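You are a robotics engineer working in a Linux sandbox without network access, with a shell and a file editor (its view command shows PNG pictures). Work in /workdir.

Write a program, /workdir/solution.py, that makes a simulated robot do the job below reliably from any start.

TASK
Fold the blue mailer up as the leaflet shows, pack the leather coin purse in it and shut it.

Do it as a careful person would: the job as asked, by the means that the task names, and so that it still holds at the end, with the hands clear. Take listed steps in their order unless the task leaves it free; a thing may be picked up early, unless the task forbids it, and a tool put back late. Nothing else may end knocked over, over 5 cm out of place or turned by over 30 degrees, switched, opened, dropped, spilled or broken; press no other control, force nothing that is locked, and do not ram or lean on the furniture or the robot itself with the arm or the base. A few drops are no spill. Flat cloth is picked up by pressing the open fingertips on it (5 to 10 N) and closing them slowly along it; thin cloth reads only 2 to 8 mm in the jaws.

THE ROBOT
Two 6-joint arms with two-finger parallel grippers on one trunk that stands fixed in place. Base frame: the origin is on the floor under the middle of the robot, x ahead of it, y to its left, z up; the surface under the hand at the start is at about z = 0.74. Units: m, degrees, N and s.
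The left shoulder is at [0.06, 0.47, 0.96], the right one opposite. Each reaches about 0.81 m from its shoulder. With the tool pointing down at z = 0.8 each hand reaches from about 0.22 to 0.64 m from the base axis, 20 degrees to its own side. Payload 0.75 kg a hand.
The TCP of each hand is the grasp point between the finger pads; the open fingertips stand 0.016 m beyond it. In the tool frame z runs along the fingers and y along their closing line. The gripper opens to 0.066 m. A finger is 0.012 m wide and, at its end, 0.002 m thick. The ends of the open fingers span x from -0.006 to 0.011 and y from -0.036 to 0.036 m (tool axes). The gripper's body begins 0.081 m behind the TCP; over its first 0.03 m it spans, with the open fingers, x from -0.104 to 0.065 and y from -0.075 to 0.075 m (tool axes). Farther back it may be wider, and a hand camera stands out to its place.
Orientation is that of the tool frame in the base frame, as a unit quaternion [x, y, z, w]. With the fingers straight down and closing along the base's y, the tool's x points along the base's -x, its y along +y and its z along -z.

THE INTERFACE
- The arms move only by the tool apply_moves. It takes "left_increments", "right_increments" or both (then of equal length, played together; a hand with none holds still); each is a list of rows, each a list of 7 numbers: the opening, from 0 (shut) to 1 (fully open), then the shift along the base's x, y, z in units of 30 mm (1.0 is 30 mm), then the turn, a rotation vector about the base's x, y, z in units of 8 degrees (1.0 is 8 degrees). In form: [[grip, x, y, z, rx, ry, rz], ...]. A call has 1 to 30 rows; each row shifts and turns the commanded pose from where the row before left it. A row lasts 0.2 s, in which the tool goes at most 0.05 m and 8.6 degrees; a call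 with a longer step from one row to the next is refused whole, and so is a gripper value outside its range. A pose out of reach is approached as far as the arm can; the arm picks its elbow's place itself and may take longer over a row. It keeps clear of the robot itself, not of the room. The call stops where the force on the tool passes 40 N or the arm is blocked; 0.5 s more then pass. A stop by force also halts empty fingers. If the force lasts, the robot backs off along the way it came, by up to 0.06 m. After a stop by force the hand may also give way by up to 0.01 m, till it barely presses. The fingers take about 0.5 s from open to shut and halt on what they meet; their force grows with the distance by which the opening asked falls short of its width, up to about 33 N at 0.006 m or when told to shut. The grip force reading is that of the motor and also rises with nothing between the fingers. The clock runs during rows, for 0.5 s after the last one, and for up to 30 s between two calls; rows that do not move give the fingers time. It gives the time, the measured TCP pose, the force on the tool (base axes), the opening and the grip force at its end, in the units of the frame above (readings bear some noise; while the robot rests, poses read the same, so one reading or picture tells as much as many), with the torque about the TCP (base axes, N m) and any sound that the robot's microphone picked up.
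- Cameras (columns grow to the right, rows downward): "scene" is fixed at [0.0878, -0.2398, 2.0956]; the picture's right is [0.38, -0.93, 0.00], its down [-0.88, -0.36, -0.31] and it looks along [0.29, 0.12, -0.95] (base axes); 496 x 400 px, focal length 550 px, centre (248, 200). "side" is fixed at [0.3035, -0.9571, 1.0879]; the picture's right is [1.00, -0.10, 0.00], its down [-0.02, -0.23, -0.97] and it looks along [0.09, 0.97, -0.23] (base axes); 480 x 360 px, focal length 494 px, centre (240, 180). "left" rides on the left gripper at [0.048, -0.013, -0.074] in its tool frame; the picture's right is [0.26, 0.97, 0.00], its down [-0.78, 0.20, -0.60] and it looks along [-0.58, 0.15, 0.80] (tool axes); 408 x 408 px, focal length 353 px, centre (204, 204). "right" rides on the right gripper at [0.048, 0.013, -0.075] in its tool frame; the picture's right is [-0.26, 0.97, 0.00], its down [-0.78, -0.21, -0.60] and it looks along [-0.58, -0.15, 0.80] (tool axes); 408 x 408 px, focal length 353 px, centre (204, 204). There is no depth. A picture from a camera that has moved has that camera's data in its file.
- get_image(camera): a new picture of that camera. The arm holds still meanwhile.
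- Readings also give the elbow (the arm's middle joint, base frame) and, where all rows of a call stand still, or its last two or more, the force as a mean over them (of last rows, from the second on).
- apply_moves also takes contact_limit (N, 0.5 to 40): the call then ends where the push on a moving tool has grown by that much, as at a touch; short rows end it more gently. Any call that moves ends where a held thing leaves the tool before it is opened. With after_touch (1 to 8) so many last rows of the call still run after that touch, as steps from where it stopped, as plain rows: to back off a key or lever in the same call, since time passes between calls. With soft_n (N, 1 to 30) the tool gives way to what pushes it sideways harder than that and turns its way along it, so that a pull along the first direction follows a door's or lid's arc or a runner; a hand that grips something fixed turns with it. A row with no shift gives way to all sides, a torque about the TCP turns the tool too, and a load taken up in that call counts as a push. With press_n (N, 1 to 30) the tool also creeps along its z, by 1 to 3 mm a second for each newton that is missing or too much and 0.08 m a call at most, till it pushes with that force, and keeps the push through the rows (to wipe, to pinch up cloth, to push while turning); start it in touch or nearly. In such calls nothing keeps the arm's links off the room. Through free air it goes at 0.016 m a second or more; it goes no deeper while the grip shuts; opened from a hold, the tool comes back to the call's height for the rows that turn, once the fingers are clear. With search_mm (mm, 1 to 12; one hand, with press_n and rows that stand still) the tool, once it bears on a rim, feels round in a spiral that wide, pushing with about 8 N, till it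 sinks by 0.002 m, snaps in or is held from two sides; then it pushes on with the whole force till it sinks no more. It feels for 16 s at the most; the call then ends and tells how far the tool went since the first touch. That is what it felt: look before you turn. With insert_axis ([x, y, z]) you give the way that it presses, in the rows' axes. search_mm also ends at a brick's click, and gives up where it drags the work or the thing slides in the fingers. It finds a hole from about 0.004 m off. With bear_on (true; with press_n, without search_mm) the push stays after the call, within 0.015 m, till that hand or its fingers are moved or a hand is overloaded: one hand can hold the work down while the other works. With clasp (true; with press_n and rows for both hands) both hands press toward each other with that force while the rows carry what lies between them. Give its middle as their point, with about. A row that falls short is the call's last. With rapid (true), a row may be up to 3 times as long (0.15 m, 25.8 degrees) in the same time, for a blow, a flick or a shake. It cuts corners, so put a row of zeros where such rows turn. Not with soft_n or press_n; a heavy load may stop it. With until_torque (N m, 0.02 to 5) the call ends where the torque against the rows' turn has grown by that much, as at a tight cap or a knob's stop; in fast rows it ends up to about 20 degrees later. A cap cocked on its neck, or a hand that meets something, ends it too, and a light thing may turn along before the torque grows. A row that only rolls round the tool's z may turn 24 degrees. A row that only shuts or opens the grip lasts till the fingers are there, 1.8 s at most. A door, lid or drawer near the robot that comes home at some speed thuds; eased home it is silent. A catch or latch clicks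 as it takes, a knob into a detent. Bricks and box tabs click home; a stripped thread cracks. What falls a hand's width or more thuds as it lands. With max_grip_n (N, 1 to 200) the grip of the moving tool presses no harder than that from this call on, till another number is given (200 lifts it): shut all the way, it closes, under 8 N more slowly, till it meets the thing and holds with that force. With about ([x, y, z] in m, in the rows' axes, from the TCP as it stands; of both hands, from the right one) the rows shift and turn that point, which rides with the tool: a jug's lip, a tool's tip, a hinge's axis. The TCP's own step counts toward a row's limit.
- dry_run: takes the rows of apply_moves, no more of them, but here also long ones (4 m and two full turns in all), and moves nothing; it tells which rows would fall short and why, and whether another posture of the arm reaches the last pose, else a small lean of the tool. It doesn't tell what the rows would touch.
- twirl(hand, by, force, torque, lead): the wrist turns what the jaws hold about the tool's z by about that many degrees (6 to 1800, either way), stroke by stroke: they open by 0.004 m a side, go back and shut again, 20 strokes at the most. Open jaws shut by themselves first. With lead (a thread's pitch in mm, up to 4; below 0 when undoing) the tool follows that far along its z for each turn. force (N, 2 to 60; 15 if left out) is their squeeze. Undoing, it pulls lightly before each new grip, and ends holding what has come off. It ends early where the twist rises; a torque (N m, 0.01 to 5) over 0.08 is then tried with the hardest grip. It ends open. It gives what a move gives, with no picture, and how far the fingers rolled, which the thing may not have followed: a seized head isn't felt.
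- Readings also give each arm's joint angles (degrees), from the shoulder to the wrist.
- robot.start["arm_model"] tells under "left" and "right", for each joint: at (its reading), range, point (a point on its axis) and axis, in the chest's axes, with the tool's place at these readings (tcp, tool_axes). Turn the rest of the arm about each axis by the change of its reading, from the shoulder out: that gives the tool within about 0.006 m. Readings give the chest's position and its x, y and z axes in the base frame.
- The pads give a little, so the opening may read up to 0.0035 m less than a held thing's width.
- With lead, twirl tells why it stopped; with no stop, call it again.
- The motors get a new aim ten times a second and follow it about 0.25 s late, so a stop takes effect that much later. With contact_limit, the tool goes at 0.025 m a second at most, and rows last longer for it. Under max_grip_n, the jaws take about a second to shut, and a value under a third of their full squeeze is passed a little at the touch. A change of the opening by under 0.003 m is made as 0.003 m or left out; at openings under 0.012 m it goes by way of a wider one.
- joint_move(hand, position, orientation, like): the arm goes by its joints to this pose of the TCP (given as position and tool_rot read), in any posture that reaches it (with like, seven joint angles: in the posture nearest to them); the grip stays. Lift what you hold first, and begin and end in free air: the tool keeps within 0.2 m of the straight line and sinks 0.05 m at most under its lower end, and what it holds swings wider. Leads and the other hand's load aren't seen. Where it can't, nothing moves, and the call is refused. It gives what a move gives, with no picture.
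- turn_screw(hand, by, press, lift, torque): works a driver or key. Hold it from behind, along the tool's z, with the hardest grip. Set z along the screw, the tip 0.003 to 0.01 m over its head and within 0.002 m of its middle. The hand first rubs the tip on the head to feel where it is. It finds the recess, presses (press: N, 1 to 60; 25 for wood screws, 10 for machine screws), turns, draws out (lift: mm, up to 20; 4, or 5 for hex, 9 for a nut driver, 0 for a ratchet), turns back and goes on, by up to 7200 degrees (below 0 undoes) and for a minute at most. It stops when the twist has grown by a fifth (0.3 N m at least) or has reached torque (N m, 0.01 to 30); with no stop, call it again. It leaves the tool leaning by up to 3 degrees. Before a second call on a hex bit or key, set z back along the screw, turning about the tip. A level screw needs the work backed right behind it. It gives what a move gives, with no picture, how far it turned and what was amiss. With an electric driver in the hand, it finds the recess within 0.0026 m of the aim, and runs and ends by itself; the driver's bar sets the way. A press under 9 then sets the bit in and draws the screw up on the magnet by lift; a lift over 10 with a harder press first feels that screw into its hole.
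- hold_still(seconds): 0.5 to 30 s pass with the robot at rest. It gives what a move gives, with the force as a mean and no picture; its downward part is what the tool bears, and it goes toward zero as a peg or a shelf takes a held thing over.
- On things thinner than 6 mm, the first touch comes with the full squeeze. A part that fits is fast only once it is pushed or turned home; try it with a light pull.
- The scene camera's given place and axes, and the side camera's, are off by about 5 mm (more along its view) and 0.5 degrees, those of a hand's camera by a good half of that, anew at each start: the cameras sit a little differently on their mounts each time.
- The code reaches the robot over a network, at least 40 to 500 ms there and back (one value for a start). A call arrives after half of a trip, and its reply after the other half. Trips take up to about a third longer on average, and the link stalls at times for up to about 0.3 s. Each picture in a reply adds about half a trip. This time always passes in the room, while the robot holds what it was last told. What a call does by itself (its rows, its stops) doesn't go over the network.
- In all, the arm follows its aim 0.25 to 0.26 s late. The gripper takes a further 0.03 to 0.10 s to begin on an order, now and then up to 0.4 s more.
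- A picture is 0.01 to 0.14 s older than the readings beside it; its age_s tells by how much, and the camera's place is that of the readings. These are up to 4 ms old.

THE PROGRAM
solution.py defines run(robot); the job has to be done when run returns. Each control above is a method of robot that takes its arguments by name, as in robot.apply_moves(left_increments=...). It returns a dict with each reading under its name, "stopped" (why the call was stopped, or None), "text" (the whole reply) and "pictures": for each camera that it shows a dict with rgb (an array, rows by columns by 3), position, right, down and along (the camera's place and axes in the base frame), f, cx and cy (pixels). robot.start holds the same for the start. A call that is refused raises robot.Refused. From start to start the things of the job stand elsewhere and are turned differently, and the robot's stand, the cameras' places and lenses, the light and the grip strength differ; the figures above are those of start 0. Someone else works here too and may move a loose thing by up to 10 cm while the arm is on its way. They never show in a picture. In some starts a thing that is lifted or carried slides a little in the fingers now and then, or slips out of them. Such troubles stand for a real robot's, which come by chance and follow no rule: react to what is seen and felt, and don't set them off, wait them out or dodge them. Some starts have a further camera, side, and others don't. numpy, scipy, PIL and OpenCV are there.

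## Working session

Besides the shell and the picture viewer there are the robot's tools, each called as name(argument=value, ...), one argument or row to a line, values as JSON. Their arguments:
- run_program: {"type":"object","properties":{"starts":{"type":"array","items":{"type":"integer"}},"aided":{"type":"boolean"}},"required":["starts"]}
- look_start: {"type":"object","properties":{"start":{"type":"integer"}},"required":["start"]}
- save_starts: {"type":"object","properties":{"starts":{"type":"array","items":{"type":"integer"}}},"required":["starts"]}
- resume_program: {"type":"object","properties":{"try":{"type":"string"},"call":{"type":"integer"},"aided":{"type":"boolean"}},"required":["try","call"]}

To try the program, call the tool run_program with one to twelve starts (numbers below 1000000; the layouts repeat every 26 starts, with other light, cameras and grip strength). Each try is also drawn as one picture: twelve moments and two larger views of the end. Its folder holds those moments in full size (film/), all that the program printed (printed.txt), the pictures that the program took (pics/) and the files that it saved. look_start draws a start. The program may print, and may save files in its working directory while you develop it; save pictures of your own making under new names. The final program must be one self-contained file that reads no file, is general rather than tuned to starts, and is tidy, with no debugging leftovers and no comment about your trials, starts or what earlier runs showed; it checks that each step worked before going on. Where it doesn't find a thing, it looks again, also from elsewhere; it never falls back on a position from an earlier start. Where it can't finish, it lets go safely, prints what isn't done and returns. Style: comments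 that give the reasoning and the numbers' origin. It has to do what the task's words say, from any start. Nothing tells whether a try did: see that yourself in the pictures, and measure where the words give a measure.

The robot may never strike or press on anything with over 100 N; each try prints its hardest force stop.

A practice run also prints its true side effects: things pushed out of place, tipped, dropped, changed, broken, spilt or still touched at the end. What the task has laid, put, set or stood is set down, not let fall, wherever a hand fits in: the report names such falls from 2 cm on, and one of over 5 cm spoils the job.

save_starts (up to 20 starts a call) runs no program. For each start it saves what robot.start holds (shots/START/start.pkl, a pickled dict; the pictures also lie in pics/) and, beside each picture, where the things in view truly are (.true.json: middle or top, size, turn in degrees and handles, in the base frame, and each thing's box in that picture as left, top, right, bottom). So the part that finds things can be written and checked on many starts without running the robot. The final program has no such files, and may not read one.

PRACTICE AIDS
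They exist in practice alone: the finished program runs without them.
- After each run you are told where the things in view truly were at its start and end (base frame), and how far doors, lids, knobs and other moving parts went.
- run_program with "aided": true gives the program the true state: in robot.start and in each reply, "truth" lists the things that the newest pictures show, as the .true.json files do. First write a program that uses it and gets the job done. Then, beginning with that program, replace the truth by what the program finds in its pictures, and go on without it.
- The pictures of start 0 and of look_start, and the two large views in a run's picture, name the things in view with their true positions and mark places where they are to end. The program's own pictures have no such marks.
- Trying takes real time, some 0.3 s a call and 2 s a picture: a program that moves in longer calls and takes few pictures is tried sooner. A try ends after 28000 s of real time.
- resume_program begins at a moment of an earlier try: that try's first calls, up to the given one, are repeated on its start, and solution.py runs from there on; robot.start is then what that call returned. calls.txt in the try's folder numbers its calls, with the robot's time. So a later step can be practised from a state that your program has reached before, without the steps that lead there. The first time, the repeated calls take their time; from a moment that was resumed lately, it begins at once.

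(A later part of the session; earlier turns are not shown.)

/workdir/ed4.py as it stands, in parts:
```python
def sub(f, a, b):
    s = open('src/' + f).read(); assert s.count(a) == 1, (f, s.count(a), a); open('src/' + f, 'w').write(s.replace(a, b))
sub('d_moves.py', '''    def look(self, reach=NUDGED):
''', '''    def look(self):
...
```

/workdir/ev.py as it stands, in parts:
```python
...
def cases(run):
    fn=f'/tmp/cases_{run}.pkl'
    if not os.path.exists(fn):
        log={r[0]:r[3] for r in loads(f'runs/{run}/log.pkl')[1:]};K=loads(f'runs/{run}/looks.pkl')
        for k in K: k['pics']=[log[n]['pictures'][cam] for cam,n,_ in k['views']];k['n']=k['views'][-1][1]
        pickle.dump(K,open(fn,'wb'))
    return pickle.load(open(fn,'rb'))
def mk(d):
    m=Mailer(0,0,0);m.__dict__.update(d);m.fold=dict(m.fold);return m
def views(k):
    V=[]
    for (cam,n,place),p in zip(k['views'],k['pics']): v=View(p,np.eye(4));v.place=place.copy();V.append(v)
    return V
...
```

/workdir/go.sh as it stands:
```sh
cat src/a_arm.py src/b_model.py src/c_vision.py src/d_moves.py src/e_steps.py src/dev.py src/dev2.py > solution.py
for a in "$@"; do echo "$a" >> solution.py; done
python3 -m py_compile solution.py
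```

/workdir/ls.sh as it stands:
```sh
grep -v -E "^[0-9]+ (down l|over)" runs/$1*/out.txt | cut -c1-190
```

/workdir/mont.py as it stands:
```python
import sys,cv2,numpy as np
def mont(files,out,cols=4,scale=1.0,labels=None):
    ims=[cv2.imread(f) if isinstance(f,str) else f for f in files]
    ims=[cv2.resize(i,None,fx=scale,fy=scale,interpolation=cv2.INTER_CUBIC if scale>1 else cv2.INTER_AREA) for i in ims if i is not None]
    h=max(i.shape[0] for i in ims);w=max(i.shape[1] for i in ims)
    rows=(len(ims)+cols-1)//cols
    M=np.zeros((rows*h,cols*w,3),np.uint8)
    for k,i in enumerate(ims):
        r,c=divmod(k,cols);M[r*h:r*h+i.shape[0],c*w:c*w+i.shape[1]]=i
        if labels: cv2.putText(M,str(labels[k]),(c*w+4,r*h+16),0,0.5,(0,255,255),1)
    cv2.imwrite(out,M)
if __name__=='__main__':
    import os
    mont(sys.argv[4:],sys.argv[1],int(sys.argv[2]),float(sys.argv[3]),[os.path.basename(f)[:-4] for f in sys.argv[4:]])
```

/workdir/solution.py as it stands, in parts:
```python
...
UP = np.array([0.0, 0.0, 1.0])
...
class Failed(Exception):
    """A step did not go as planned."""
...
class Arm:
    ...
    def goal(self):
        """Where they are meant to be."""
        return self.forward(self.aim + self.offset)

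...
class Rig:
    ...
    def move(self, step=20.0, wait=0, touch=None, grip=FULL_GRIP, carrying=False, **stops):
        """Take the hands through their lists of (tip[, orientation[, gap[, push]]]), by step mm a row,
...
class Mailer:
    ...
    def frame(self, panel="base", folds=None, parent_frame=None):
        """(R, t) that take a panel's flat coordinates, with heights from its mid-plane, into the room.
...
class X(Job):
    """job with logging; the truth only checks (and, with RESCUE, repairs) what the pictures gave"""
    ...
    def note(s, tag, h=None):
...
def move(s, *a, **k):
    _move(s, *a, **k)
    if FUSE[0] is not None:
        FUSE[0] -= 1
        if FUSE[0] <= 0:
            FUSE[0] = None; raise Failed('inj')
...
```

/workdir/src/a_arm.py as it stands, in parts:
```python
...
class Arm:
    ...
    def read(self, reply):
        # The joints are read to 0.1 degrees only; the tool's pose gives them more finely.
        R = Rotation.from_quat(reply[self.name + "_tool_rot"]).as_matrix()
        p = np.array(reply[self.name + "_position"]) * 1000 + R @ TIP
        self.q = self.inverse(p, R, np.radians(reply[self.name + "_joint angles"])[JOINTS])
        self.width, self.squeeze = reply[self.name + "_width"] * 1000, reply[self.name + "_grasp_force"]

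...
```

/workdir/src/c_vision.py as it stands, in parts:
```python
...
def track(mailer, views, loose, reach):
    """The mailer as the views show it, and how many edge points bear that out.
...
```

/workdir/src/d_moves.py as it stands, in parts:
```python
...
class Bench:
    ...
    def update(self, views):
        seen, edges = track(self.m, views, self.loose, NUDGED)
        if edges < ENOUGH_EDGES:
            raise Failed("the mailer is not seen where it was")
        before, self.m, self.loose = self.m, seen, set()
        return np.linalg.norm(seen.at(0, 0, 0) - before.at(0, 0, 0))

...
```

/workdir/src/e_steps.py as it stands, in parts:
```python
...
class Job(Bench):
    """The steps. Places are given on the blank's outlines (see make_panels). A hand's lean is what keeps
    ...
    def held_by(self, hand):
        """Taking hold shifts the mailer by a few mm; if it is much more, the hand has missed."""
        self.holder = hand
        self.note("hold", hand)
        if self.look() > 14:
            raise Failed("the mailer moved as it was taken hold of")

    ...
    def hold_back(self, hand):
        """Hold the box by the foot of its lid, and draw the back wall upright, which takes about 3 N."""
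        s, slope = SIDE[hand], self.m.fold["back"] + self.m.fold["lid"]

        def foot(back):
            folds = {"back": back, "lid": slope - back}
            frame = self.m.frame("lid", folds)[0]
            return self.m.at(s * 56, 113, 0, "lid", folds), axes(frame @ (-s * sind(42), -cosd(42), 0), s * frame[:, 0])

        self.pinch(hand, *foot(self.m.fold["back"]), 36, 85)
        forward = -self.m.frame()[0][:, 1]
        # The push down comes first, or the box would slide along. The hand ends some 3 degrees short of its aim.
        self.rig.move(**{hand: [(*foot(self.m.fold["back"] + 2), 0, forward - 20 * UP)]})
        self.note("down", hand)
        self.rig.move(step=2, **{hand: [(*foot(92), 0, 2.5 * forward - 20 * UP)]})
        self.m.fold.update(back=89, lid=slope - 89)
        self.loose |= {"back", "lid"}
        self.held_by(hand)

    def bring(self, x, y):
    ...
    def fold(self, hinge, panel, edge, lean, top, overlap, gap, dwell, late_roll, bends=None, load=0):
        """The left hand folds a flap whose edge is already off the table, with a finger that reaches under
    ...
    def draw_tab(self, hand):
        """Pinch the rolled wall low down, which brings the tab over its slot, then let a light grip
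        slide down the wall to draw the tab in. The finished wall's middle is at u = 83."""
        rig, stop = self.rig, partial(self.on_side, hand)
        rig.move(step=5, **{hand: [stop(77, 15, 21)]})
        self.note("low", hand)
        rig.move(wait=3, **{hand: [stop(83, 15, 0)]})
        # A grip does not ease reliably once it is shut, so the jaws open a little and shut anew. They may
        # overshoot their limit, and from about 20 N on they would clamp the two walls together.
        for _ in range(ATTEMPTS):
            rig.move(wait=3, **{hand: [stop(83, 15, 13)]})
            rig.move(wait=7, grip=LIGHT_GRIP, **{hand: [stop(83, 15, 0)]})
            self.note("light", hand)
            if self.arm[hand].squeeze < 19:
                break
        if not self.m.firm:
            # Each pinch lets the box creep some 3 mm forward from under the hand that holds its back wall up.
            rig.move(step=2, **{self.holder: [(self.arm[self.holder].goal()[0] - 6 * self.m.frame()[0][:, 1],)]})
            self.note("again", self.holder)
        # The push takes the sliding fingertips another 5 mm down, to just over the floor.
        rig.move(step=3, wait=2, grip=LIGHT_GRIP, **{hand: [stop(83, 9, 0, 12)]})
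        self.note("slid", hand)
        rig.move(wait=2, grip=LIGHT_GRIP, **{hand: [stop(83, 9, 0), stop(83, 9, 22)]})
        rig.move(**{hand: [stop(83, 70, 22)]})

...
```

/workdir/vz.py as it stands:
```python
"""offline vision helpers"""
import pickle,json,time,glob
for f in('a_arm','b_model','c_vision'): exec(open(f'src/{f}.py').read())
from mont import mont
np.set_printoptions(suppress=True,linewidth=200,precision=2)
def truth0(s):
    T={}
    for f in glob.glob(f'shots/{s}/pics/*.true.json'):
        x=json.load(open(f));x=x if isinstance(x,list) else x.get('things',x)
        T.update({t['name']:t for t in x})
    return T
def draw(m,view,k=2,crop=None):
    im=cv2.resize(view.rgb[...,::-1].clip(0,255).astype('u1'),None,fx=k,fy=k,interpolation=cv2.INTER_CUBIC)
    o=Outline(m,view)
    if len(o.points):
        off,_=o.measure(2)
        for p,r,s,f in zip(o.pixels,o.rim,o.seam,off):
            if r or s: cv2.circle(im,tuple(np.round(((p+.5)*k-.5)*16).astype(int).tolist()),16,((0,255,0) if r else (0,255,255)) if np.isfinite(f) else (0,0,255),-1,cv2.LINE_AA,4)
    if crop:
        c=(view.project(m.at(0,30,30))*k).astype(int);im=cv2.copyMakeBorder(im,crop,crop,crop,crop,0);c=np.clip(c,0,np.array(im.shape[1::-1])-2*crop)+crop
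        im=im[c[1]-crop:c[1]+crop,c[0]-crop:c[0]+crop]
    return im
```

run_program(
  starts=[3009,3012,3014],
  aided=true,
)

```text
start 3009: the program ran to its end; ended at 1231 s after 566 calls; force stops 0; side effects: none; picture: runs/092_start3009/film.png
truly, at the start (base frame, m): blue mailer middle [0.339, 0.137, 0.741], turned -112.0 degrees; leather coin purse middle [0.385, -0.121, 0.752], turned 37.0 degrees; blue mailer inside top [0.343, 0.135, 0.742], turned -112.0 degrees; blue mailer right back ear middle [0.367, 0.01, 0.741], turned to 0.0 degrees (shut 90.0, open 0.0); blue mailer right inner wall middle [0.278, -0.015, 0.741], turned to 0.0 degrees (shut 90.0, open 0.0); blue mailer right wall top middle [0.287, 0.009, 0.741], turned to 0.0 degrees (shut 90.0, open 0.0); blue mailer right outer wall middle [0.297, 0.034, 0.741], turned to -0.0 degrees (shut 90.0, open 0.0); blue mailer right lid wing middle [0.443, -0.008, 0.741], turned to 0.0 degrees (shut 90.0, open 0.0); blue mailer left outer wall middle [0.381, 0.239, 0.741], turned to -0.0 degrees (shut 90.0, open 0.0); blue mailer left wall top middle [0.391, 0.264, 0.741], turned to -0.0 degrees (shut 90.0, open 0.0); blue mailer left front ear middle [0.312, 0.263, 0.741], turned to -0.0 degrees (shut 90.0, open 0.0); blue mailer left back ear middle [0.448, 0.207, 0.741], turned to 0.0 degrees (shut 90.0, open 0.0); blue mailer front wall middle [0.27, 0.165, 0.741], turned to 0.0 degrees (shut 90.0, open 0.0); blue mailer left inner wall middle [0.401, 0.288, 0.741], turned to 0.0 degrees (shut 90.0, open 0.0); blue mailer back wall middle [0.409, 0.108, 0.741], turned to -0.0 degrees (shut 90.0, open 0.0); blue mailer right front ear middle [0.231, 0.066, 0.741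], turned to -0.0 degrees (shut 90.0, open 0.0)
truly, at the end (base frame, m): blue mailer middle [0.377, 0.003, 0.741], turned -87.0 degrees; leather coin purse middle [0.5, -0.334, 0.752], turned 91.0 degrees; blue mailer inside top [0.381, 0.003, 0.742], turned -87.0 degrees; blue mailer right inner wall middle [0.383, -0.129, 0.799], turned to 1.3 degrees (shut 90.0, open 0.0); blue mailer left lid wing middle [0.435, 0.101, 0.84], turned to -1.5 degrees (shut 90.0, open 0.0); blue mailer left wall top middle [0.371, 0.12, 0.781], turned to 40.1 degrees (shut 90.0, open 0.0); blue mailer right wall top middle [0.383, -0.121, 0.774], turned to 33.2 degrees (shut 90.0, open 0.0); blue mailer right lid wing middle [0.444, -0.088, 0.84], turned to -1.0 degrees (shut 90.0, open 0.0); blue mailer left inner wall middle [0.372, 0.098, 0.791], turned to 70.1 degrees (shut 90.0, open 0.0); blue mailer left outer wall middle [0.372, 0.105, 0.76], turned to 51.5 degrees (shut 90.0, open 0.0); blue mailer right outer wall middle [0.382, -0.102, 0.756], turned to 39.3 degrees (shut 90.0, open 0.0); blue mailer left back ear middle [0.405, 0.092, 0.766], turned to 81.9 degrees (shut 90.0, open 0.0); blue mailer right front ear middle [0.35, -0.084, 0.765], turned to 86.0 degrees (shut 90.0, open 0.0); blue mailer left front ear middle [0.342, 0.088, 0.765], turned to 84.9 degrees (shut 90.0, open 0.0); blue mailer right back ear middle [0.413, -0.08, 0.766], turned to 87.0 degrees (shut 90.0, open 0.0); blue mailer tuck flap middle [0.448, 0.006, 0.908], turned to 0.7 degrees (shut 90.0, open 0.0)
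truly, parts that move: blue mailer right back ear turns from 90 (shut) to 0 (open) degrees: 0 at the start, -11.4 to 146.1 on the way, 87 at the end; blue mailer right inner wall turns from 90 (shut) to 0 (open) degrees: 0 at the start, 0 to 14.7 on the way, 1.3 at the end; blue mailer right wall top turns from 90 (shut) to 0 (open) degrees: 0 at the start, -0.1 to 62.5 on the way, 33.2 at the end; blue mailer right outer wall turns from 90 (shut) to 0 (open) degrees: -0 at the start, -0.1 to 80.4 on the way, 39.3 at the end; blue mailer right lid wing turns from 90 (shut) to 0 (open) degrees: 0 at the start, -4.7 to 0 on the way, -1 at the end; blue mailer left outer wall turns from 90 (shut) to 0 (open) degrees: -0 at the start, -0 to 90.8 on the way, 51.5 at the end; blue mailer left wall top turns from 90 (shut) to 0 (open) degrees: -0 at the start, -0.2 to 75.1 on the way, 40.1 at the end; blue mailer left front ear turns from 90 (shut) to 0 (open) degrees: -0 at the start, -13.5 to 143 on the way, 84.9 at the end
While getting the front wall half up: inj
While getting the left ears in: inj
While getting the right wall up: inj
While getting the left wall rolled and locked: inj

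start 3012: the program ran to its end; ended at 1759 s after 707 calls; force stops 0; side effects: none; picture: runs/092_start3012/film.png
truly, at the start (base frame, m): blue mailer middle [0.364, 0.146, 0.741], turned -110.0 degrees; leather coin purse middle [0.52, -0.135, 0.752], turned 56.0 degrees; blue mailer inside top [0.367, 0.145, 0.742], turned -110.0 degrees; blue mailer right inner wall middle [0.308, -0.007, 0.741], turned to 0.0 degrees (shut 90.0, open 0.0); blue mailer right wall top middle [0.317, 0.017, 0.741], turned to 0.0 degrees (shut 90.0, open 0.0); blue mailer right back ear middle [0.397, 0.022, 0.741], turned to 0.0 degrees (shut 90.0, open 0.0); blue mailer left outer wall middle [0.401, 0.251, 0.741], turned to -0.0 degrees (shut 90.0, open 0.0); blue mailer right outer wall middle [0.326, 0.042, 0.741], turned to -0.0 degrees (shut 90.0, open 0.0); blue mailer front wall middle [0.293, 0.172, 0.741], turned to 0.0 degrees (shut 90.0, open 0.0); blue mailer left front ear middle [0.331, 0.271, 0.741], turned to -0.0 degrees (shut 90.0, open 0.0); blue mailer left wall top middle [0.41, 0.276, 0.741], turned to -0.0 degrees (shut 90.0, open 0.0); blue mailer back wall middle [0.434, 0.121, 0.741], turned to -0.0 degrees (shut 90.0, open 0.0); blue mailer left back ear middle [0.469, 0.221, 0.741], turned to 0.0 degrees (shut 90.0, open 0.0); blue mailer right lid wing middle [0.473, 0.007, 0.741], turned to 0.0 degrees (shut 90.0, open 0.0); blue mailer left inner wall middle [0.419, 0.3, 0.741], turned to 0.0 degrees (shut 90.0, open 0.0); blue mailer right front ear middle [0.258, 0.072, 0.741], turned to -0.0 degrees (shut 90.0, open 0.0)
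truly, at the end (base frame, m): blue mailer middle [0.415, 0.009, 0.741], turned -85.0 degrees; leather coin purse middle [0.415, 0.007, 0.754], turned 96.0 degrees; blue mailer inside top [0.419, 0.009, 0.742], turned -85.0 degrees; blue mailer left wall top middle [0.408, 0.093, 0.789], turned to 94.8 degrees (shut 90.0, open 0.0); blue mailer right wall top middle [0.422, -0.076, 0.789], turned to 95.1 degrees (shut 90.0, open 0.0); blue mailer left front ear middle [0.378, 0.09, 0.764], turned to 89.4 degrees (shut 90.0, open 0.0); blue mailer left outer wall middle [0.408, 0.096, 0.765], turned to 89.4 degrees (shut 90.0, open 0.0); blue mailer left inner wall middle [0.408, 0.089, 0.765], turned to 84.3 degrees (shut 90.0, open 0.0); blue mailer left lid wing middle [0.408, 0.084, 0.77], turned to 94.9 degrees (shut 90.0, open 0.0); blue mailer right outer wall middle [0.422, -0.078, 0.765], turned to 89.4 degrees (shut 90.0, open 0.0); blue mailer left back ear middle [0.437, 0.095, 0.763], turned to 89.4 degrees (shut 90.0, open 0.0); blue mailer right inner wall middle [0.422, -0.072, 0.765], turned to 84.0 degrees (shut 90.0, open 0.0); blue mailer right lid wing middle [0.421, -0.067, 0.77], turned to 93.4 degrees (shut 90.0, open 0.0); blue mailer right back ear middle [0.451, -0.073, 0.763], turned to 89.4 degrees (shut 90.0, open 0.0); blue mailer lid middle [0.415, 0.009, 0.787], turned to 91.4 degrees (shut 90.0, open 0.0); blue mailer front wall middle [0.364, 0.004, 0.765], turned to 89.4 degrees (shut 90.0, open 0.0)
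truly, parts that move: blue mailer right inner wall turns from 90 (shut) to 0 (open) degrees: 0 at the start, -0.4 to 110.1 on the way, 84 at the end; blue mailer right wall top turns from 90 (shut) to 0 (open) degrees: 0 at the start, -0.5 to 101.1 on the way, 95.1 at the end; blue mailer right back ear turns from 90 (shut) to 0 (open) degrees: 0 at the start, -8.9 to 149 on the way, 89.4 at the end; blue mailer left outer wall turns from 90 (shut) to 0 (open) degrees: -0 at the start, -0 to 90.6 on the way, 89.4 at the end; blue mailer right outer wall turns from 90 (shut) to 0 (open) degrees: -0 at the start, -0.1 to 90.6 on the way, 89.4 at the end; blue mailer front wall turns from 90 (shut) to 0 (open) degrees: 0 at the start, 0 to 144.6 on the way, 89.4 at the end; blue mailer left front ear turns from 90 (shut) to 0 (open) degrees: -0 at the start, -13.2 to 151.7 on the way, 89.4 at the end; blue mailer left wall top turns from 90 (shut) to 0 (open) degrees: -0 at the start, -0.2 to 100.7 on the way, 94.8 at the end
While getting the back wall up: inj
While getting the front wall creased: inj
While getting the front wall half up: inj
While getting the front wall up: inj
While getting the left ears in: inj
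While getting the right ears in: inj
While getting the right wall rolled and locked: inj
While getting the tuck flap folded: inj
While getting the purse packed: inj

start 3014: the program ran to its end; ended at 1451 s after 669 calls; force stops 1, the hardest at 40 N; side effects: none; picture: runs/092_start3014/film.png
truly, at the start (base frame, m): blue mailer middle [0.294, 0.042, 0.741], turned -118.0 degrees; leather coin purse middle [0.389, -0.223, 0.752], turned 115.0 degrees; blue mailer inside top [0.298, 0.04, 0.742], turned -118.0 degrees; blue mailer left outer wall middle [0.346, 0.14, 0.741], turned to -0.0 degrees (shut 90.0, open 0.0); blue mailer left wall top middle [0.358, 0.164, 0.741], turned to -0.0 degrees (shut 90.0, open 0.0); blue mailer left back ear middle [0.409, 0.102, 0.741], turned to 0.0 degrees (shut 90.0, open 0.0); blue mailer left front ear middle [0.279, 0.17, 0.741], turned to -0.0 degrees (shut 90.0, open 0.0); blue mailer left inner wall middle [0.37, 0.186, 0.741], turned to 0.0 degrees (shut 90.0, open 0.0); blue mailer back wall middle [0.361, 0.007, 0.741], turned to -0.0 degrees (shut 90.0, open 0.0); blue mailer front wall middle [0.228, 0.076, 0.741], turned to 0.0 degrees (shut 90.0, open 0.0); blue mailer left lid wing middle [0.471, 0.055, 0.741], turned to 0.0 degrees (shut 90.0, open 0.0); blue mailer right lid wing middle [0.384, -0.112, 0.741], turned to 0.0 degrees (shut 90.0, open 0.0); blue mailer lid middle [0.426, -0.027, 0.741], turned to -0.0 degrees (shut 90.0, open 0.0); blue mailer right back ear middle [0.31, -0.086, 0.741], turned to 0.0 degrees (shut 90.0, open 0.0); blue mailer right outer wall middle [0.243, -0.057, 0.741], turned to -0.0 degrees (shut 90.0, open 0.0); blue mailer right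 front ear middle [0.18, -0.018, 0.741], turned to -0.0 degrees (shut 90.0, open 0.0)
truly, at the end (base frame, m): blue mailer middle [0.403, -0.001, 0.741], turned -85.0 degrees; leather coin purse middle [0.403, 0.009, 0.754], turned 95.0 degrees; blue mailer inside top [0.407, 0.0, 0.742], turned -85.0 degrees; blue mailer left wall top middle [0.395, 0.084, 0.789], turned to 94.5 degrees (shut 90.0, open 0.0); blue mailer left front ear middle [0.366, 0.081, 0.764], turned to 89.4 degrees (shut 90.0, open 0.0); blue mailer left outer wall middle [0.395, 0.086, 0.765], turned to 89.4 degrees (shut 90.0, open 0.0); blue mailer right wall top middle [0.41, -0.085, 0.789], turned to 95.2 degrees (shut 90.0, open 0.0); blue mailer left inner wall middle [0.395, 0.08, 0.765], turned to 84.6 degrees (shut 90.0, open 0.0); blue mailer left lid wing middle [0.395, 0.075, 0.77], turned to 94.5 degrees (shut 90.0, open 0.0); blue mailer right front ear middle [0.381, -0.087, 0.764], turned to 89.4 degrees (shut 90.0, open 0.0); blue mailer left back ear middle [0.424, 0.086, 0.763], turned to 89.4 degrees (shut 90.0, open 0.0); blue mailer right outer wall middle [0.411, -0.087, 0.765], turned to 89.4 degrees (shut 90.0, open 0.0); blue mailer right inner wall middle [0.41, -0.081, 0.765], turned to 83.9 degrees (shut 90.0, open 0.0); blue mailer right lid wing middle [0.409, -0.076, 0.77], turned to 94.9 degrees (shut 90.0, open 0.0); blue mailer right back ear middle [0.439, -0.082, 0.763], turned to 89.4 degrees (shut 90.0, open 0.0); blue mailer lid middle [0.403, -0.001, 0.787], turned to 91.4 degrees (shut 90.0, open 0.0)
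truly, parts that move: blue mailer left outer wall turns from 90 (shut) to 0 (open) degrees: -0 at the start, -0 to 90.5 on the way, 89.4 at the end; blue mailer left wall top turns from 90 (shut) to 0 (open) degrees: -0 at the start, -0.2 to 99.8 on the way, 94.5 at the end; blue mailer left back ear turns from 90 (shut) to 0 (open) degrees: 0 at the start, -11.2 to 154.4 on the way, 89.4 at the end; blue mailer left front ear turns from 90 (shut) to 0 (open) degrees: -0 at the start, -10.3 to 147.3 on the way, 89.4 at the end; blue mailer left inner wall turns from 90 (shut) to 0 (open) degrees: 0 at the start, -1.2 to 109.1 on the way, 84.6 at the end; blue mailer back wall turns from 90 (shut) to 0 (open) degrees: -0 at the start, -0 to 92.3 on the way, 90.7 at the end; blue mailer front wall turns from 90 (shut) to 0 (open) degrees: 0 at the start, 0 to 143.3 on the way, 89.5 at the end; blue mailer left lid wing turns from 90 (shut) to 0 (open) degrees: 0 at the start, -0.1 to 158.2 on the way, 94.5 at the end
While getting the lid off the table: inj
While getting the back wall up: inj
While getting the front wall half up: inj
While getting the front wall up: inj
While getting the left ears in: inj
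While getting the right wall rolled and locked: inj
While getting the right wall rolled and locked: the move was stopped in row 2 (right hand): the force on the tool passed its limit at 40 N (the readings are from after the stop); the commanded pose is now the measured one
While getting the left wing folded: inj
While getting the lid shut: inj
```

```bash
cd /workdir; sed -n '/===== 10/,$p' runs/092_start3009/out.txt | grep -v "down l" | cut -c1-200 | head -40; echo; sed -n '/===== 11/,/===== 12/p' runs/092_start3014/out.txt | cut -c1-170 | head -30
```

```text
355 ===== 10 the left wall rolled and locked t=844
359 down r at [63.1 64.  57.6] err [ 7.1  0.1 -3.8] F [-13.  16.   8.] w1.5 g22 back=75 LO=44? LT=12? lid=4 | 410 -4 -91.5 3
360 hold r at [63.3 54.2 59.7] err [ 7.3  1.1 -2.6] F [-10.  17.  12.] w1.5 g20 back=84 LBE=79 LO=43? LT=15? lid=-5 | 407 -5 -91.2 
362 look [-0.4  1.5  0.1]  |  2.8s
363 MISHAP inj 
377 look [0.  0.8 0.1] LFE+3 | LO=41 LT=17 lid=1? 2.7s
381 down r at [57.9 54.1 61.4] err [ 1.9 -2.3 -1.1] F [-12.  14.   9.] w1.5 g21 back=86 LBE=80 | 400 -11 -91.8 
382 hold r at [58.5 47.3 61.5] err [ 2.4 -4.  -1.2] F [-11.  13.  11.] w1.5 g21 back=92 LBE=88 lid=-6 | 399 -12 -91.1 
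384 look [-0.2  1.4  0.1] LFE+3 LBE-11 |  1.7s
386 over l at [-68.3 -16.3  49. ] err [-0.8  1.7 -1. ] F [-10.  -9.   4.] w44.9 g0 LBE=90 LFE=90 LI=13 LO=90 LT=61 | 397 -14 -90.4 
390 low l at [-73.8 -14.2  16.7] err [ 3.2 -0.2  1.7] F [-11. -10.   3.] w20.2 g0 LI=86 LO=88 LT=75 | 397 -16 -90.2 
393 light l at [-78.5 -13.   16.3] err [4.5 1.  1.3] F [ 9.  7. -1.] w7.0 g16 back=91 LI=111 LO=90 LT=69 lid=-4 | 397 -16 -91.0 
394 again r at [59.7 49.6 61.3] err [ 6.   0.2 -1.3] F [-10.  17.   9.] w1.5 g21  | 397 -16 -91.2 
395 slid l at [-79.  -12.8  16.3] err [4.  1.2 7.3] F [ 2. -1. 22.] w7.0 g16  | 396 -16 -91.3 
400 look [ 0.2  1.5 -0.1] LBE-12 | back=92 LBE=88 LFE=85? LI=65 LO=51? LT=40? lid=-6 2.9s
406 look [0.1 1.1 0. ] LBE-6 | back=85? LBE=82 lid=-2? 2.3s
409 look [0.1 1.1 0. ] LBE-6 |  1.1s
413 down r at [59.9 53.1 61. ] err [ 3.9 -2.2 -1.6] F [-11.  14.  10.] w1.5 g21  | 385 -17 -90.7 
414 hold r at [60.1 47.5 61.1] err [ 4.1 -3.8 -1.6] F [-11.  13.  10.] w1.5 g21 back=92 LBE=88 LO=50? lid=-6 | 385 -17 -90.4 
416 look [-0.1  1.6 -0.1] LBE-12 |  1.8s
418 over l at [-68.9 -18.6  48.3] err [-1.4 -0.6 -1.7] F [-11.  -8.   2.] w45.2 g1 LFE=89 LO=85 | 383 -19 -89.5 
422 low l at [-75.3 -14.5  15.6] err [ 1.7 -0.5  0.6] F [-11. -10.   2.] w21.1 g1 front=85 LI=102 LT=60 | 383 -19 -89.4 
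425 light l at [-80.2 -13.   16.2] err [2.8 1.  1.2] F [ 8.  5. -1.] w7.0 g16 LI=116 LT=64 | 383 -19 -90.2 
426 again r at [59.8 48.6 61.1] err [ 5.9 -0.5 -1.5] F [-11.  17.  10.] w1.5 g22  | 382 -19 -90.5 
427 slid l at [-80.5 -13.1  15.2] err [2.5 0.9 6.2] F [ 1.  0. 23.] w7.0 g16  | 382 -19 -90.7 
432 look [-0.   1.4 -0.2] LBE-12 | LFE=85? LI=69 LO=52? LT=39? 3.8s
438 look [ 0.2  0.8 -0.1] LBE-6 | back=85? LBE=82 lid=-2? 2.9s
441 look [ 0.   0.7 -0.1] LBE-5 |  2.0s
445 hold r at [ 30.2 -53.2  25.5] err [-0.8 -2.  -3.5] F [ 6. -5.  5.] w1.9 g21 front=90 LO=51 | 371 -19 -90.2 
447 look [ 0.2  1.5 -0.2] LBE-5 |  1.2s
455 look [ 0.1  0.9 -0.1] LBE-4 | back=82? front=87? LBE=81 lid=-1? 1.7s
459 down r at [59.9 54.9 59.4] err [ 3.9 -2.3 -3. ] F [-12.  15.  10.] w1.5 g21  | 395 -6 -89.6 
460 hold r at [60.3 48.2 60. ] err [ 4.3 -3.5 -2.6] F [-11.  15.   9.] w1.5 g21 back=91 LBE=88 lid=-6 | 394 -6 -89.3 
462 look [ 0.2  1.7 -0.1] LBE-10 |  2.7s
464 over l at [-68.6 -17.5  48.9] err [-1.1  0.5 -1.1] F [-9. -8.  3.] w45.2 g0 front=85? LBE=89 LFE=89 LO=86 | 392 -8 -88.1 
468 low l at [-75.9 -14.5  14.4] err [ 1.1 -0.5 -0.6] F [-12.  -9.   3.] w19.6 g1 LI=108 LO=89 LT=58 | 392 -9 -87.9 
471 light l at [-80.9 -13.7  16.4] err [2.1 0.3 1.4] F [14.  8. -1.] w7.1 g12 LI=117 LT=62 | 391 -7 -89.2 
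472 again r at [57.4 47.9 59.6] err [ 5.4 -1.9 -3. ] F [-12.  18.  10.] w1.5 g21  | 390 -7 -89.4 
473 slid l at [-81.3 -13.4  13.9] err [1.7 0.6 4.9] F [ 6.  4. 18.] w7.1 g13  | 390 -7 -89.5 
478 look [-0.3  1.9 -0. ] LBE-11 | LFE=85? LI=70 LO=52? LT=38? 3.9s

432 ===== 11 the right wall rolled and locked t=943
436 hold l at [-30.2 -50.6  25.7] err [ 0.8  0.6 -3.3] F [-6. -3. 15.] w1.8 g33 front=90 | 399 -11 -86.9 
438 look [ 0.1  0.2 -0.3]  |  0.9s
440 over r at [ 68.7 -16.7  50.6] err [1.2 1.3 0.6] F [10. -5.  5.] w44.8 g1 RBE=90 RFE=90 RI=10 RO=90 RT=62 | 400 -11 -86.9 
441 down r at [ 69.1 -15.8  43.5] err [2.1 2.2 1. ] F [ 13. -10.   4.] w42.3 g0 lid=-0? RT=78 | 400 -11 -86.9 
442 down r at [ 71.8 -15.6  29.4] err [1.4 2.4 1.9] F [11. -9.  4.] w34.7 g2 RI=22 RT=100 | 400 -11 -86.7 
443 TEXT ['stopped in row 1 (right hand): the held thing left the tool; the commanded pose is now the measured one']
444 down r at [ 74.2 -18.2  22.2] err [ 0.2 -0.2 -1.3] F [10. -8.  4.] w26.9 g1 RI=49 | 398 -8 -86.8 
445 low r at [ 73.4 -16.1  14.2] err [-3.6 -2.1 -0.8] F [  9. -10.   5.] w21.3 g1 RI=59 | 398 -7 -86.6 
447 MISHAP inj 
461 look [ 0.1  0.7 -0.2]  | front=88? RI=104 RT=72 3.1s
465 hold l at [-30.  -51.7  28.2] err [ 1.  -0.5 -0.8] F [-0.  1. 12.] w1.8 g33  | 396 -8 -87.1 
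467 look [ 1.   1.  -0.2]  |  1.3s
470 TEXT ['stopped in row 2 (right hand): the force on the tool passed its limit at 40 N (the readings are from after the stop); the commanded pose is now the measured on
470 MISHAP the move was stopped in row 2 (right hand): the force on the tool passed its limit at 40 N (the readings are from after the stop); the commanded pose is now th
484 look [ 0.6  0.5 -0.3]  | front=90? RBE=88 RFE=88 RI=47 RO=45 RT=58 2.7s
488 hold l at [-29.9 -51.3  28.1] err [ 1.1 -0.1 -0.9] F [-2. -1. 15.] w1.8 g33  | 398 -7 -86.7 
490 look [ 1.1  0.4 -0.5]  |  1.3s
492 over r at [ 69.  -18.6  47.2] err [ 1.5 -0.6 -2.8] F [10. -9.  5.] w45.1 g1 RBE=90 RFE=90 RI=50 RO=90 | 398 -7 -86.8 
493 down r at [ 69.2 -17.3  40.8] err [ 2.2  0.7 -1.7] F [11. -9.  3.] w42.7 g1  | 398 -6 -86.5 
494 down r at [ 73.2 -15.3  27.2] err [ 2.7  2.7 -0.3] F [ 13. -10.   4.] w31.8 g1 RI=62 RT=72 | 398 -6 -86.4 
495 down r at [ 75.5 -16.4  22. ] err [ 1.5  1.6 -1.5] F [13. -8.  2.] w26.2 g1 RI=70 RT=80 | 399 -6 -86.0 
496 low r at [ 76.8 -15.1  13.9] err [-0.2 -1.1 -1.1] F [ 14. -11.   4.] w19.2 g2 RI=78 RT=85 | 400 -5 -85.7 
499 light r at [ 82.7 -15.2  17.5] err [-0.3 -1.2  2.5] F [-2. -0. -1.] w7.3 g7 RI=108 RT=72 | 400 -5 -86.1 1
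500 TEXT ['heard: click']
500 slid r at [ 83.4 -17.1   3.5] err [ 0.3 -3.1 -5.5] F [-5.  2. 11.] w7.7 g8 RI=94 RT=86 | 400 -6 -86.2 
504 pressed r at [ 83.8 -12.6  48.1] err [ 0.8  1.4 -0.9] F [-9.  8. 24.] w3.2 g0 RI=84 RT=96 | 400 -6 -86.2 
511 look [ 0.4  0.9 -0.4]  |  2.6s
514 look [ 0.5  0.6 -0.4]  |  0.8s
514 ===== 12 the tuck flap folded t=1101
```

```bash
cd /workdir; sed -n '/===== 6/,/===== 10/p' runs/092_start3009/out.txt | grep -E "=====|MISHAP|look|up " | cut -c1-130; ls runs/092_start3009/pics/*_left.png | sed 's/.*\///' | tr '\n' ' ' | tail -c 500; tail -3 runs/092_start3009/out.txt | cut -c1-200
```

```text
225 ===== 6 the left ears in t=560
231 look [0. 1. 0.]  |  1.3s
240 look [-0.2  1.   0.1] LFE+3 | LFE=85 1.5s
243 MISHAP inj 
257 look [0.1 0.6 0. ]  | back=76? front=86? LBE=75 2.2s
257 ===== 7 the right ears in t=630
263 look [0.1 0.2 0.1]  |  1.4s
272 look [0.  0.2 0.1]  | RFE=86 1.6s
281 look [ 0.1 -0.1  0.1] RFE+3 RBE+3 | RBE=87 1.6s
287 look [0.  0.6 0.1]  |  1.8s
287 ===== 8 the left wall up t=706
293 look [-0.1  1.   0. ]  |  1.0s
306 up l at [-52.1 -16.7  67.5] err [-3.6  1.3 -3.1] F [-13.  -9.   4.] w50.8 g2 back=77 LBE=93 LFE=94 LO=91 LT=39 | 413 -13 -91.9
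313 look [-0.   0.7  0. ]  | front=87? LBE=75 LFE=85 LI=5 LO=48 LT=19 2.8s
313 ===== 9 the right wall up t=759
317 MISHAP inj 
329 look [-0.2  0.5  0.1] LFE+6 | front=84? LFE=80 LO=42 LT=17 1.8s
335 look [0.  0.1 0. ]  |  1.3s
348 up r at [ 48.2 -18.1  69.8] err [-0.3 -0.1 -0.7] F [13. -9.  4.] w50.0 g0 RFE=89 RI=10 RO=80 RT=62 | 414 4 -92.0 
355 look [-0.4  0.8  0.1]  | front=86? RFE=86 RI=2 RO=41 RT=34 2.7s
355 ===== 10 the left wall rolled and locked t=844
t.png 258_left.png 265_left.png 274_left.png 286_left.png 290_left.png 320_left.png 327_left.png 347_left.png 359_left.png 363_left.png 390_left.png 398_left.png 408_left.png 412_left.png 420_left.png 436_left.png 441_left.png 444_left.png 452_left.png 468_left.png 473_left.png 476_left.png 483_left.png 490_left.png 498_left.png 514_left.png 519_left.png 522_left.png 530_left.png 546_left.png 551_left.png 554_left.png 561_left.png 568_left.png 576_left.png 592_left.png 597_left.png 600_left.png 562 look [-0.1  0.5 -0.1] LFE+4 LBE-4 | back=84? LBE=82 lid=-1? 5.2s
565 look [-0.1  0.6 -0.1] LFE+4 LBE-4 |  1.1s
565 FAILED 6 attempts did not get the left wall rolled and locked
```

```bash
cd /workdir; python3 - <<'EOF'
import cv2
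from mont import mont
P='runs/092_start3009/pics/%s.png'
F=['398_left','420_left','436_left','441_left','468_left','600_left']
mont([cv2.imread(P%f)[40:330,30:370] for f in F],'v/m.png',3,1.5,F)
EOF
```

```text
(no output)
```

View /workdir/v/m.png

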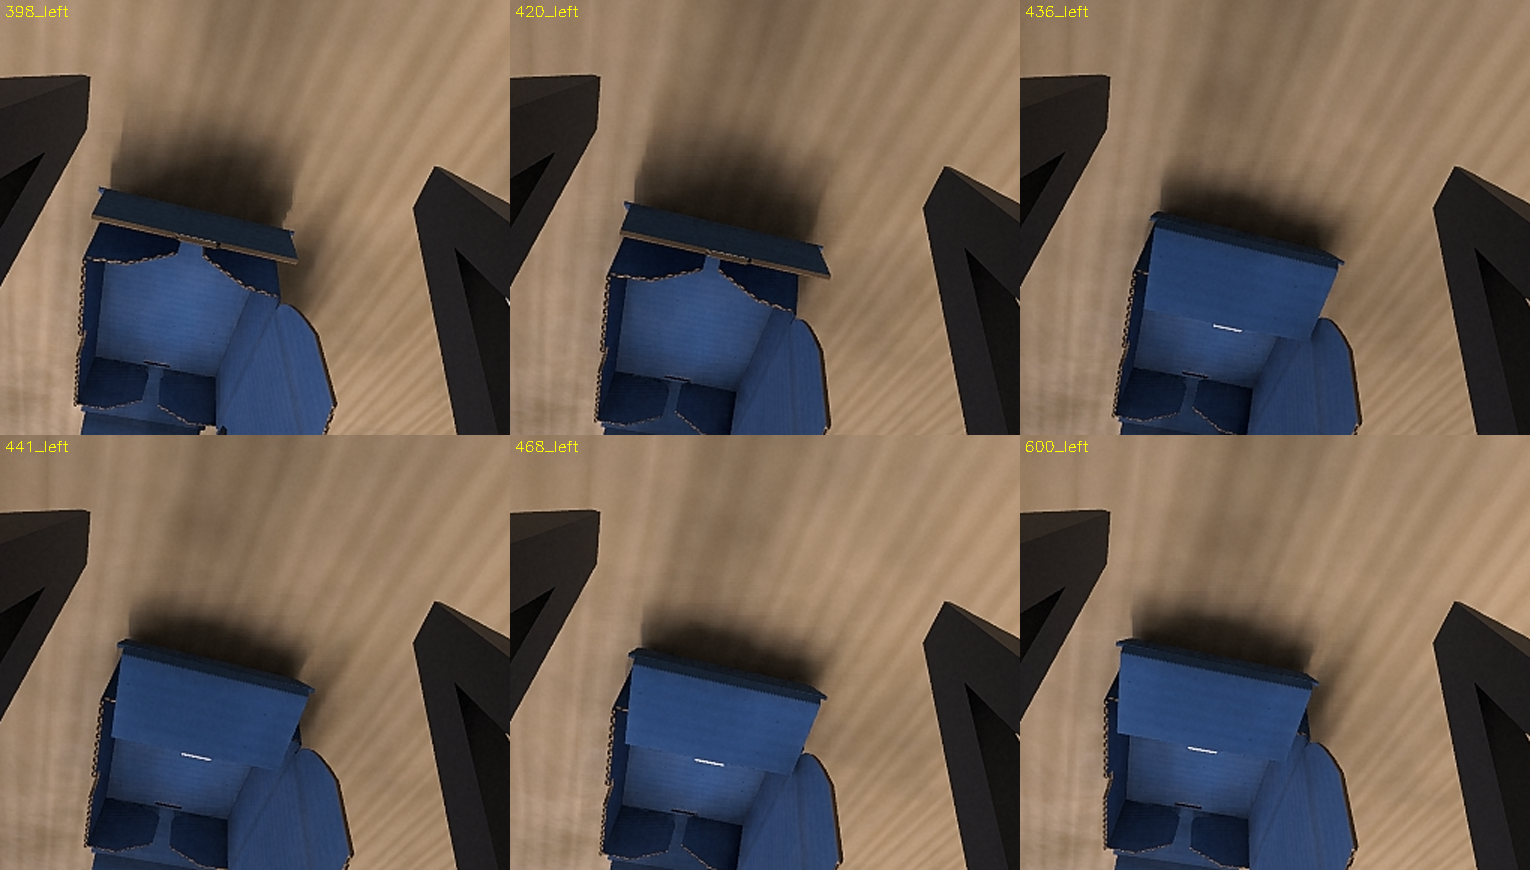

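```bash
cd /workdir; python3 - <<'EOF'
exec(open('ev.py').read().split("LIM=")[0])
import glob
for d in sorted(glob.glob('runs/085_*')+glob.glob('runs/09[02]_*')):
    out=[]
    for k in cases(d[5:]):
        if k['holder']=='right' and k['before']['fold']['back']==89 and not k['before']['firm'] and 'lid' in k['loose'] and k['truth']:
            m,e=track(mk(k['before']),views(k),k['loose'],144);out.append('%.1f/%.1f'%(m.fold['back'],k['truth']['fold']['back']))
    print(d[5:],*out[:5],flush=True)
    os.remove(f'/tmp/cases_{d[5:]}.pkl')
EOF
```

```text
085_start2991 84.4/84.3
085_start2994 87.4/86.6
085_start2996 85.2/85.0
085_start2998 89.1/89.5
085_start3002 85.3/85.1
085_start3004 84.9/84.4
085_start3006 85.3/85.4 88.3/89.8
085_start3011 83.6/83.3
090_start2991 87.5/87.7
090_start2992 89.8/90.3
090_start2996 87.3/87.6
090_start3000 87.9/88.1
090_start3006 89.4/90.2
092_start3009 83.7/83.7 91.2/92.4 91.1/92.4 90.2/91.2 90.3/91.1
092_start3012 87.6/88.2
092_start3014 90.9/91.6
```

```bash
cd /workdir; cat > ed10.py <<'EOF'
exec(open('ed4.py').read().split("sub('d_moves.py'")[0])
sub('e_steps.py', '''        # The push down comes first, or the box would slide along. The hand ends some 3 degrees short of its aim.
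''', '''        # The push down comes first, or the box would slide along.
''')
sub('e_steps.py', '''        self.note("down", hand)
        self.rig.move(step=2, **{hand: [(*foot(92), 0, 2.5 * forward - 20 * UP)]})
        self.m.fold.update(back=89, lid=slope - 89)
        self.loose |= {"back", "lid"}
        self.held_by(hand)
''', '''        self.rig.move(step=2, **{hand: [(*foot(89), 0, 2.5 * forward - 20 * UP)]})
        self.m.fold.update(back=89, lid=slope - 89)
        self.loose |= {"back", "lid"}
        self.held_by(hand)
        # The soft arm may end 6 degrees short, and from 91 on the wall is in the way of the side wall's top.
        # The look has told the angle to half a degree, and a degree is 1 mm at the hand.
        self.rig.move(step=2, **{hand: [(self.arm[hand].goal()[0] + (88.5 - self.m.fold["back"]) * forward,)]})
        self.note("again", hand)
''')
sub('e_steps.py', '''        if not self.m.firm:
            # Each pinch lets the box creep some 3 mm forward from under the hand that holds its back wall up.
            rig.move(step=2, **{self.holder: [(self.arm[self.holder].goal()[0] - 6 * self.m.frame()[0][:, 1],)]})
            self.note("again", self.holder)
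''', '')
EOF
python3 ed10.py; cat > sab5.py <<'EOF'

_roll = Job.roll_side; ONCE = [1]
def roll_side(s, hand):
    if ONCE: ONCE.pop(); raise Failed('inj')
    _roll(s, hand)
X.roll_side = roll_side
EOF
sh go.sh "RESUME=('092_start3009',355)" "UNTIL=11" "RESCUE=False"; cat sab5.py >> solution.py
```

```text
(no output)
```

resume_program(
  try="092_start3009",
  call=355,
  aided=true,
)

```text
start 3009: the program ran to its end; ended at 954 s after 55 calls; force stops 0; side effects: none; picture: runs/093_start3009/film.png
truly, at the start (base frame, m): blue mailer middle [0.339, 0.137, 0.741], turned -112.0 degrees; leather coin purse middle [0.385, -0.121, 0.752], turned 37.0 degrees; blue mailer inside top [0.343, 0.135, 0.742], turned -112.0 degrees; blue mailer right back ear middle [0.367, 0.01, 0.741], turned to 0.0 degrees (shut 90.0, open 0.0); blue mailer right inner wall middle [0.278, -0.015, 0.741], turned to 0.0 degrees (shut 90.0, open 0.0); blue mailer right wall top middle [0.287, 0.009, 0.741], turned to 0.0 degrees (shut 90.0, open 0.0); blue mailer right outer wall middle [0.297, 0.034, 0.741], turned to -0.0 degrees (shut 90.0, open 0.0); blue mailer right lid wing middle [0.443, -0.008, 0.741], turned to 0.0 degrees (shut 90.0, open 0.0); blue mailer left outer wall middle [0.381, 0.239, 0.741], turned to -0.0 degrees (shut 90.0, open 0.0); blue mailer left wall top middle [0.391, 0.264, 0.741], turned to -0.0 degrees (shut 90.0, open 0.0); blue mailer left front ear middle [0.312, 0.263, 0.741], turned to -0.0 degrees (shut 90.0, open 0.0); blue mailer left back ear middle [0.448, 0.207, 0.741], turned to 0.0 degrees (shut 90.0, open 0.0); blue mailer front wall middle [0.27, 0.165, 0.741], turned to 0.0 degrees (shut 90.0, open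 0.0); blue mailer left inner wall middle [0.401, 0.288, 0.741], turned to 0.0 degrees (shut 90.0, open 0.0); blue mailer back wall middle [0.409, 0.108, 0.741], turned to -0.0 degrees (shut 90.0, open 0.0); blue mailer right front ear middle [0.231, 0.066, 0.741], turned to -0.0 degrees (shut 90.0, open 0.0)
truly, at the end (base frame, m): blue mailer middle [0.382, -0.018, 0.741], turned -88.0 degrees; leather coin purse middle [0.5, -0.334, 0.752], turned 91.0 degrees; blue mailer inside top [0.386, -0.018, 0.742], turned -88.0 degrees; blue mailer right inner wall middle [0.386, -0.149, 0.8], turned to 1.4 degrees (shut 90.0, open 0.0); blue mailer right wall top middle [0.385, -0.142, 0.775], turned to 33.4 degrees (shut 90.0, open 0.0); blue mailer right lid wing middle [0.439, -0.111, 0.84], turned to -1.3 degrees (shut 90.0, open 0.0); blue mailer left lid wing middle [0.433, 0.078, 0.84], turned to 0.0 degrees (shut 90.0, open 0.0); blue mailer right outer wall middle [0.385, -0.124, 0.757], turned to 40.0 degrees (shut 90.0, open 0.0); blue mailer left wall top middle [0.379, 0.066, 0.789], turned to 84.9 degrees (shut 90.0, open 0.0); blue mailer right front ear middle [0.354, -0.105, 0.764], turned to 86.1 degrees (shut 90.0, open 0.0); blue mailer right back ear middle [0.414, -0.103, 0.764], turned to 86.8 degrees (shut 90.0, open 0.0); blue mailer left outer wall middle [0.379, 0.069, 0.765], turned to 89.4 degrees (shut 90.0, open 0.0); blue mailer left inner wall middle [0.379, 0.063, 0.766], turned to 94.2 degrees (shut 90.0, open 0.0); blue mailer left front ear middle [0.349, 0.065, 0.764], turned to 89.4 degrees (shut 90.0, open 0.0); blue mailer left back ear middle [0.409, 0.067, 0.764], turned to 89.4 degrees (shut 90.0, open 0.0); blue mailer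 tuck flap middle [0.438, -0.017, 0.909], turned to 0.7 degrees (shut 90.0, open 0.0)
truly, parts that move: blue mailer right back ear turns from 90 (shut) to 0 (open) degrees: 0 at the start, -11.4 to 146.1 on the way, 86.8 at the end; blue mailer right inner wall turns from 90 (shut) to 0 (open) degrees: 0 at the start, 0 to 14.7 on the way, 1.4 at the end; blue mailer right wall top turns from 90 (shut) to 0 (open) degrees: 0 at the start, -0.1 to 62.5 on the way, 33.4 at the end; blue mailer right outer wall turns from 90 (shut) to 0 (open) degrees: -0 at the start, -0.1 to 80.4 on the way, 40 at the end; blue mailer right lid wing turns from 90 (shut) to 0 (open) degrees: 0 at the start, -1.3 to 0.4 on the way, -1.3 at the end; blue mailer left outer wall turns from 90 (shut) to 0 (open) degrees: -0 at the start, -0 to 90.8 on the way, 89.4 at the end; blue mailer left wall top turns from 90 (shut) to 0 (open) degrees: -0 at the start, -0.2 to 100.2 on the way, 84.9 at the end; blue mailer left front ear turns from 90 (shut) to 0 (open) degrees: -0 at the start, -13.5 to 143 on the way, 89.4 at the end
While getting the left wall rolled and locked: inj
```

```bash
cd /workdir; sh ls.sh 093 | head -30
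```

```text
355 resumed /workdir/runs/092_start3009/state355.key
355 ===== 10 the left wall rolled and locked t=845
360 hold r at [63.5 55.5 58.7] err [ 7.5 -0.2 -3.6] F [-11.  17.  10.] w1.5 g21 back=81 front=87 LBE=76 LFE=84? LI=4 LO=42? LT=14? lid=-3 RBE=87 RFE=86 RI=2 RO=41 RT=34 | 406 -4 -91.2 
362 look [-0.1  1.3  0. ]  |  3.6s
363 again r at [56.7 53.5 59.2] err [ 7.9 -1.7 -3.2] F [-11.  18.  11.] w1.5 g21 back=90 LBE=86 lid=-11 | 406 -4 -91.2 
363 MISHAP inj 
375 look [-0.1  0.9  0.1] LBE-3 | back=84? LBE=80 LT=17 lid=0? 2.8s
380 hold r at [56.7 47.1 59.1] err [ 0.7 -6.4 -3.6] F [-10.  13.   8.] w1.5 g21 back=91 LBE=86 lid=-4 | 395 -18 -91.2 
382 look [-0.3  1.2  0.1] LFE+3 LBE-10 |  2.3s
383 again r at [55.  53.7 59.2] err [ 0.6 -6.6 -3.5] F [  8. -10.  22.] w1.5 g21  | 395 -18 -91.2 
388 TEXT ['stopped in row 2 (left hand): the held thing left the tool; the commanded pose is now the measured one']
390 low l at [-73.9 -14.7  14.4] err [ 3.1 -0.7 -0.6] F [-11.  -9.   6.] w21.8 g1 LI=59 | 395 -20 -90.4 
393 light l at [-80.4 -14.8  15.3] err [ 2.6 -0.8  0.3] F [ 4. -0. -0.] w7.1 g12 LI=107 LT=73 | 395 -20 -90.6 1
394 TEXT ['heard: click']
394 slid l at [-80.7 -14.6  10.8] err [ 2.3 -0.6  1.8] F [ 2. -1. 18.] w7.5 g12 front=87 LI=94 LT=86 | 395 -20 -90.7 
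398 pressed l at [-95.  -20.7  27.2] err [-12.   -6.7 -21.8] F [ 0.  1. 10.] w1.4 g0 back=83 LT=85 lid=4 | 384 -23 -90.0 4
407 look [0.2 0.5 0. ] LBE-9 | back=88? lid=-0? 6.2s
410 look [ 0.3  0.9 -0. ]  |  1.2s
410 ===== END t=946
```

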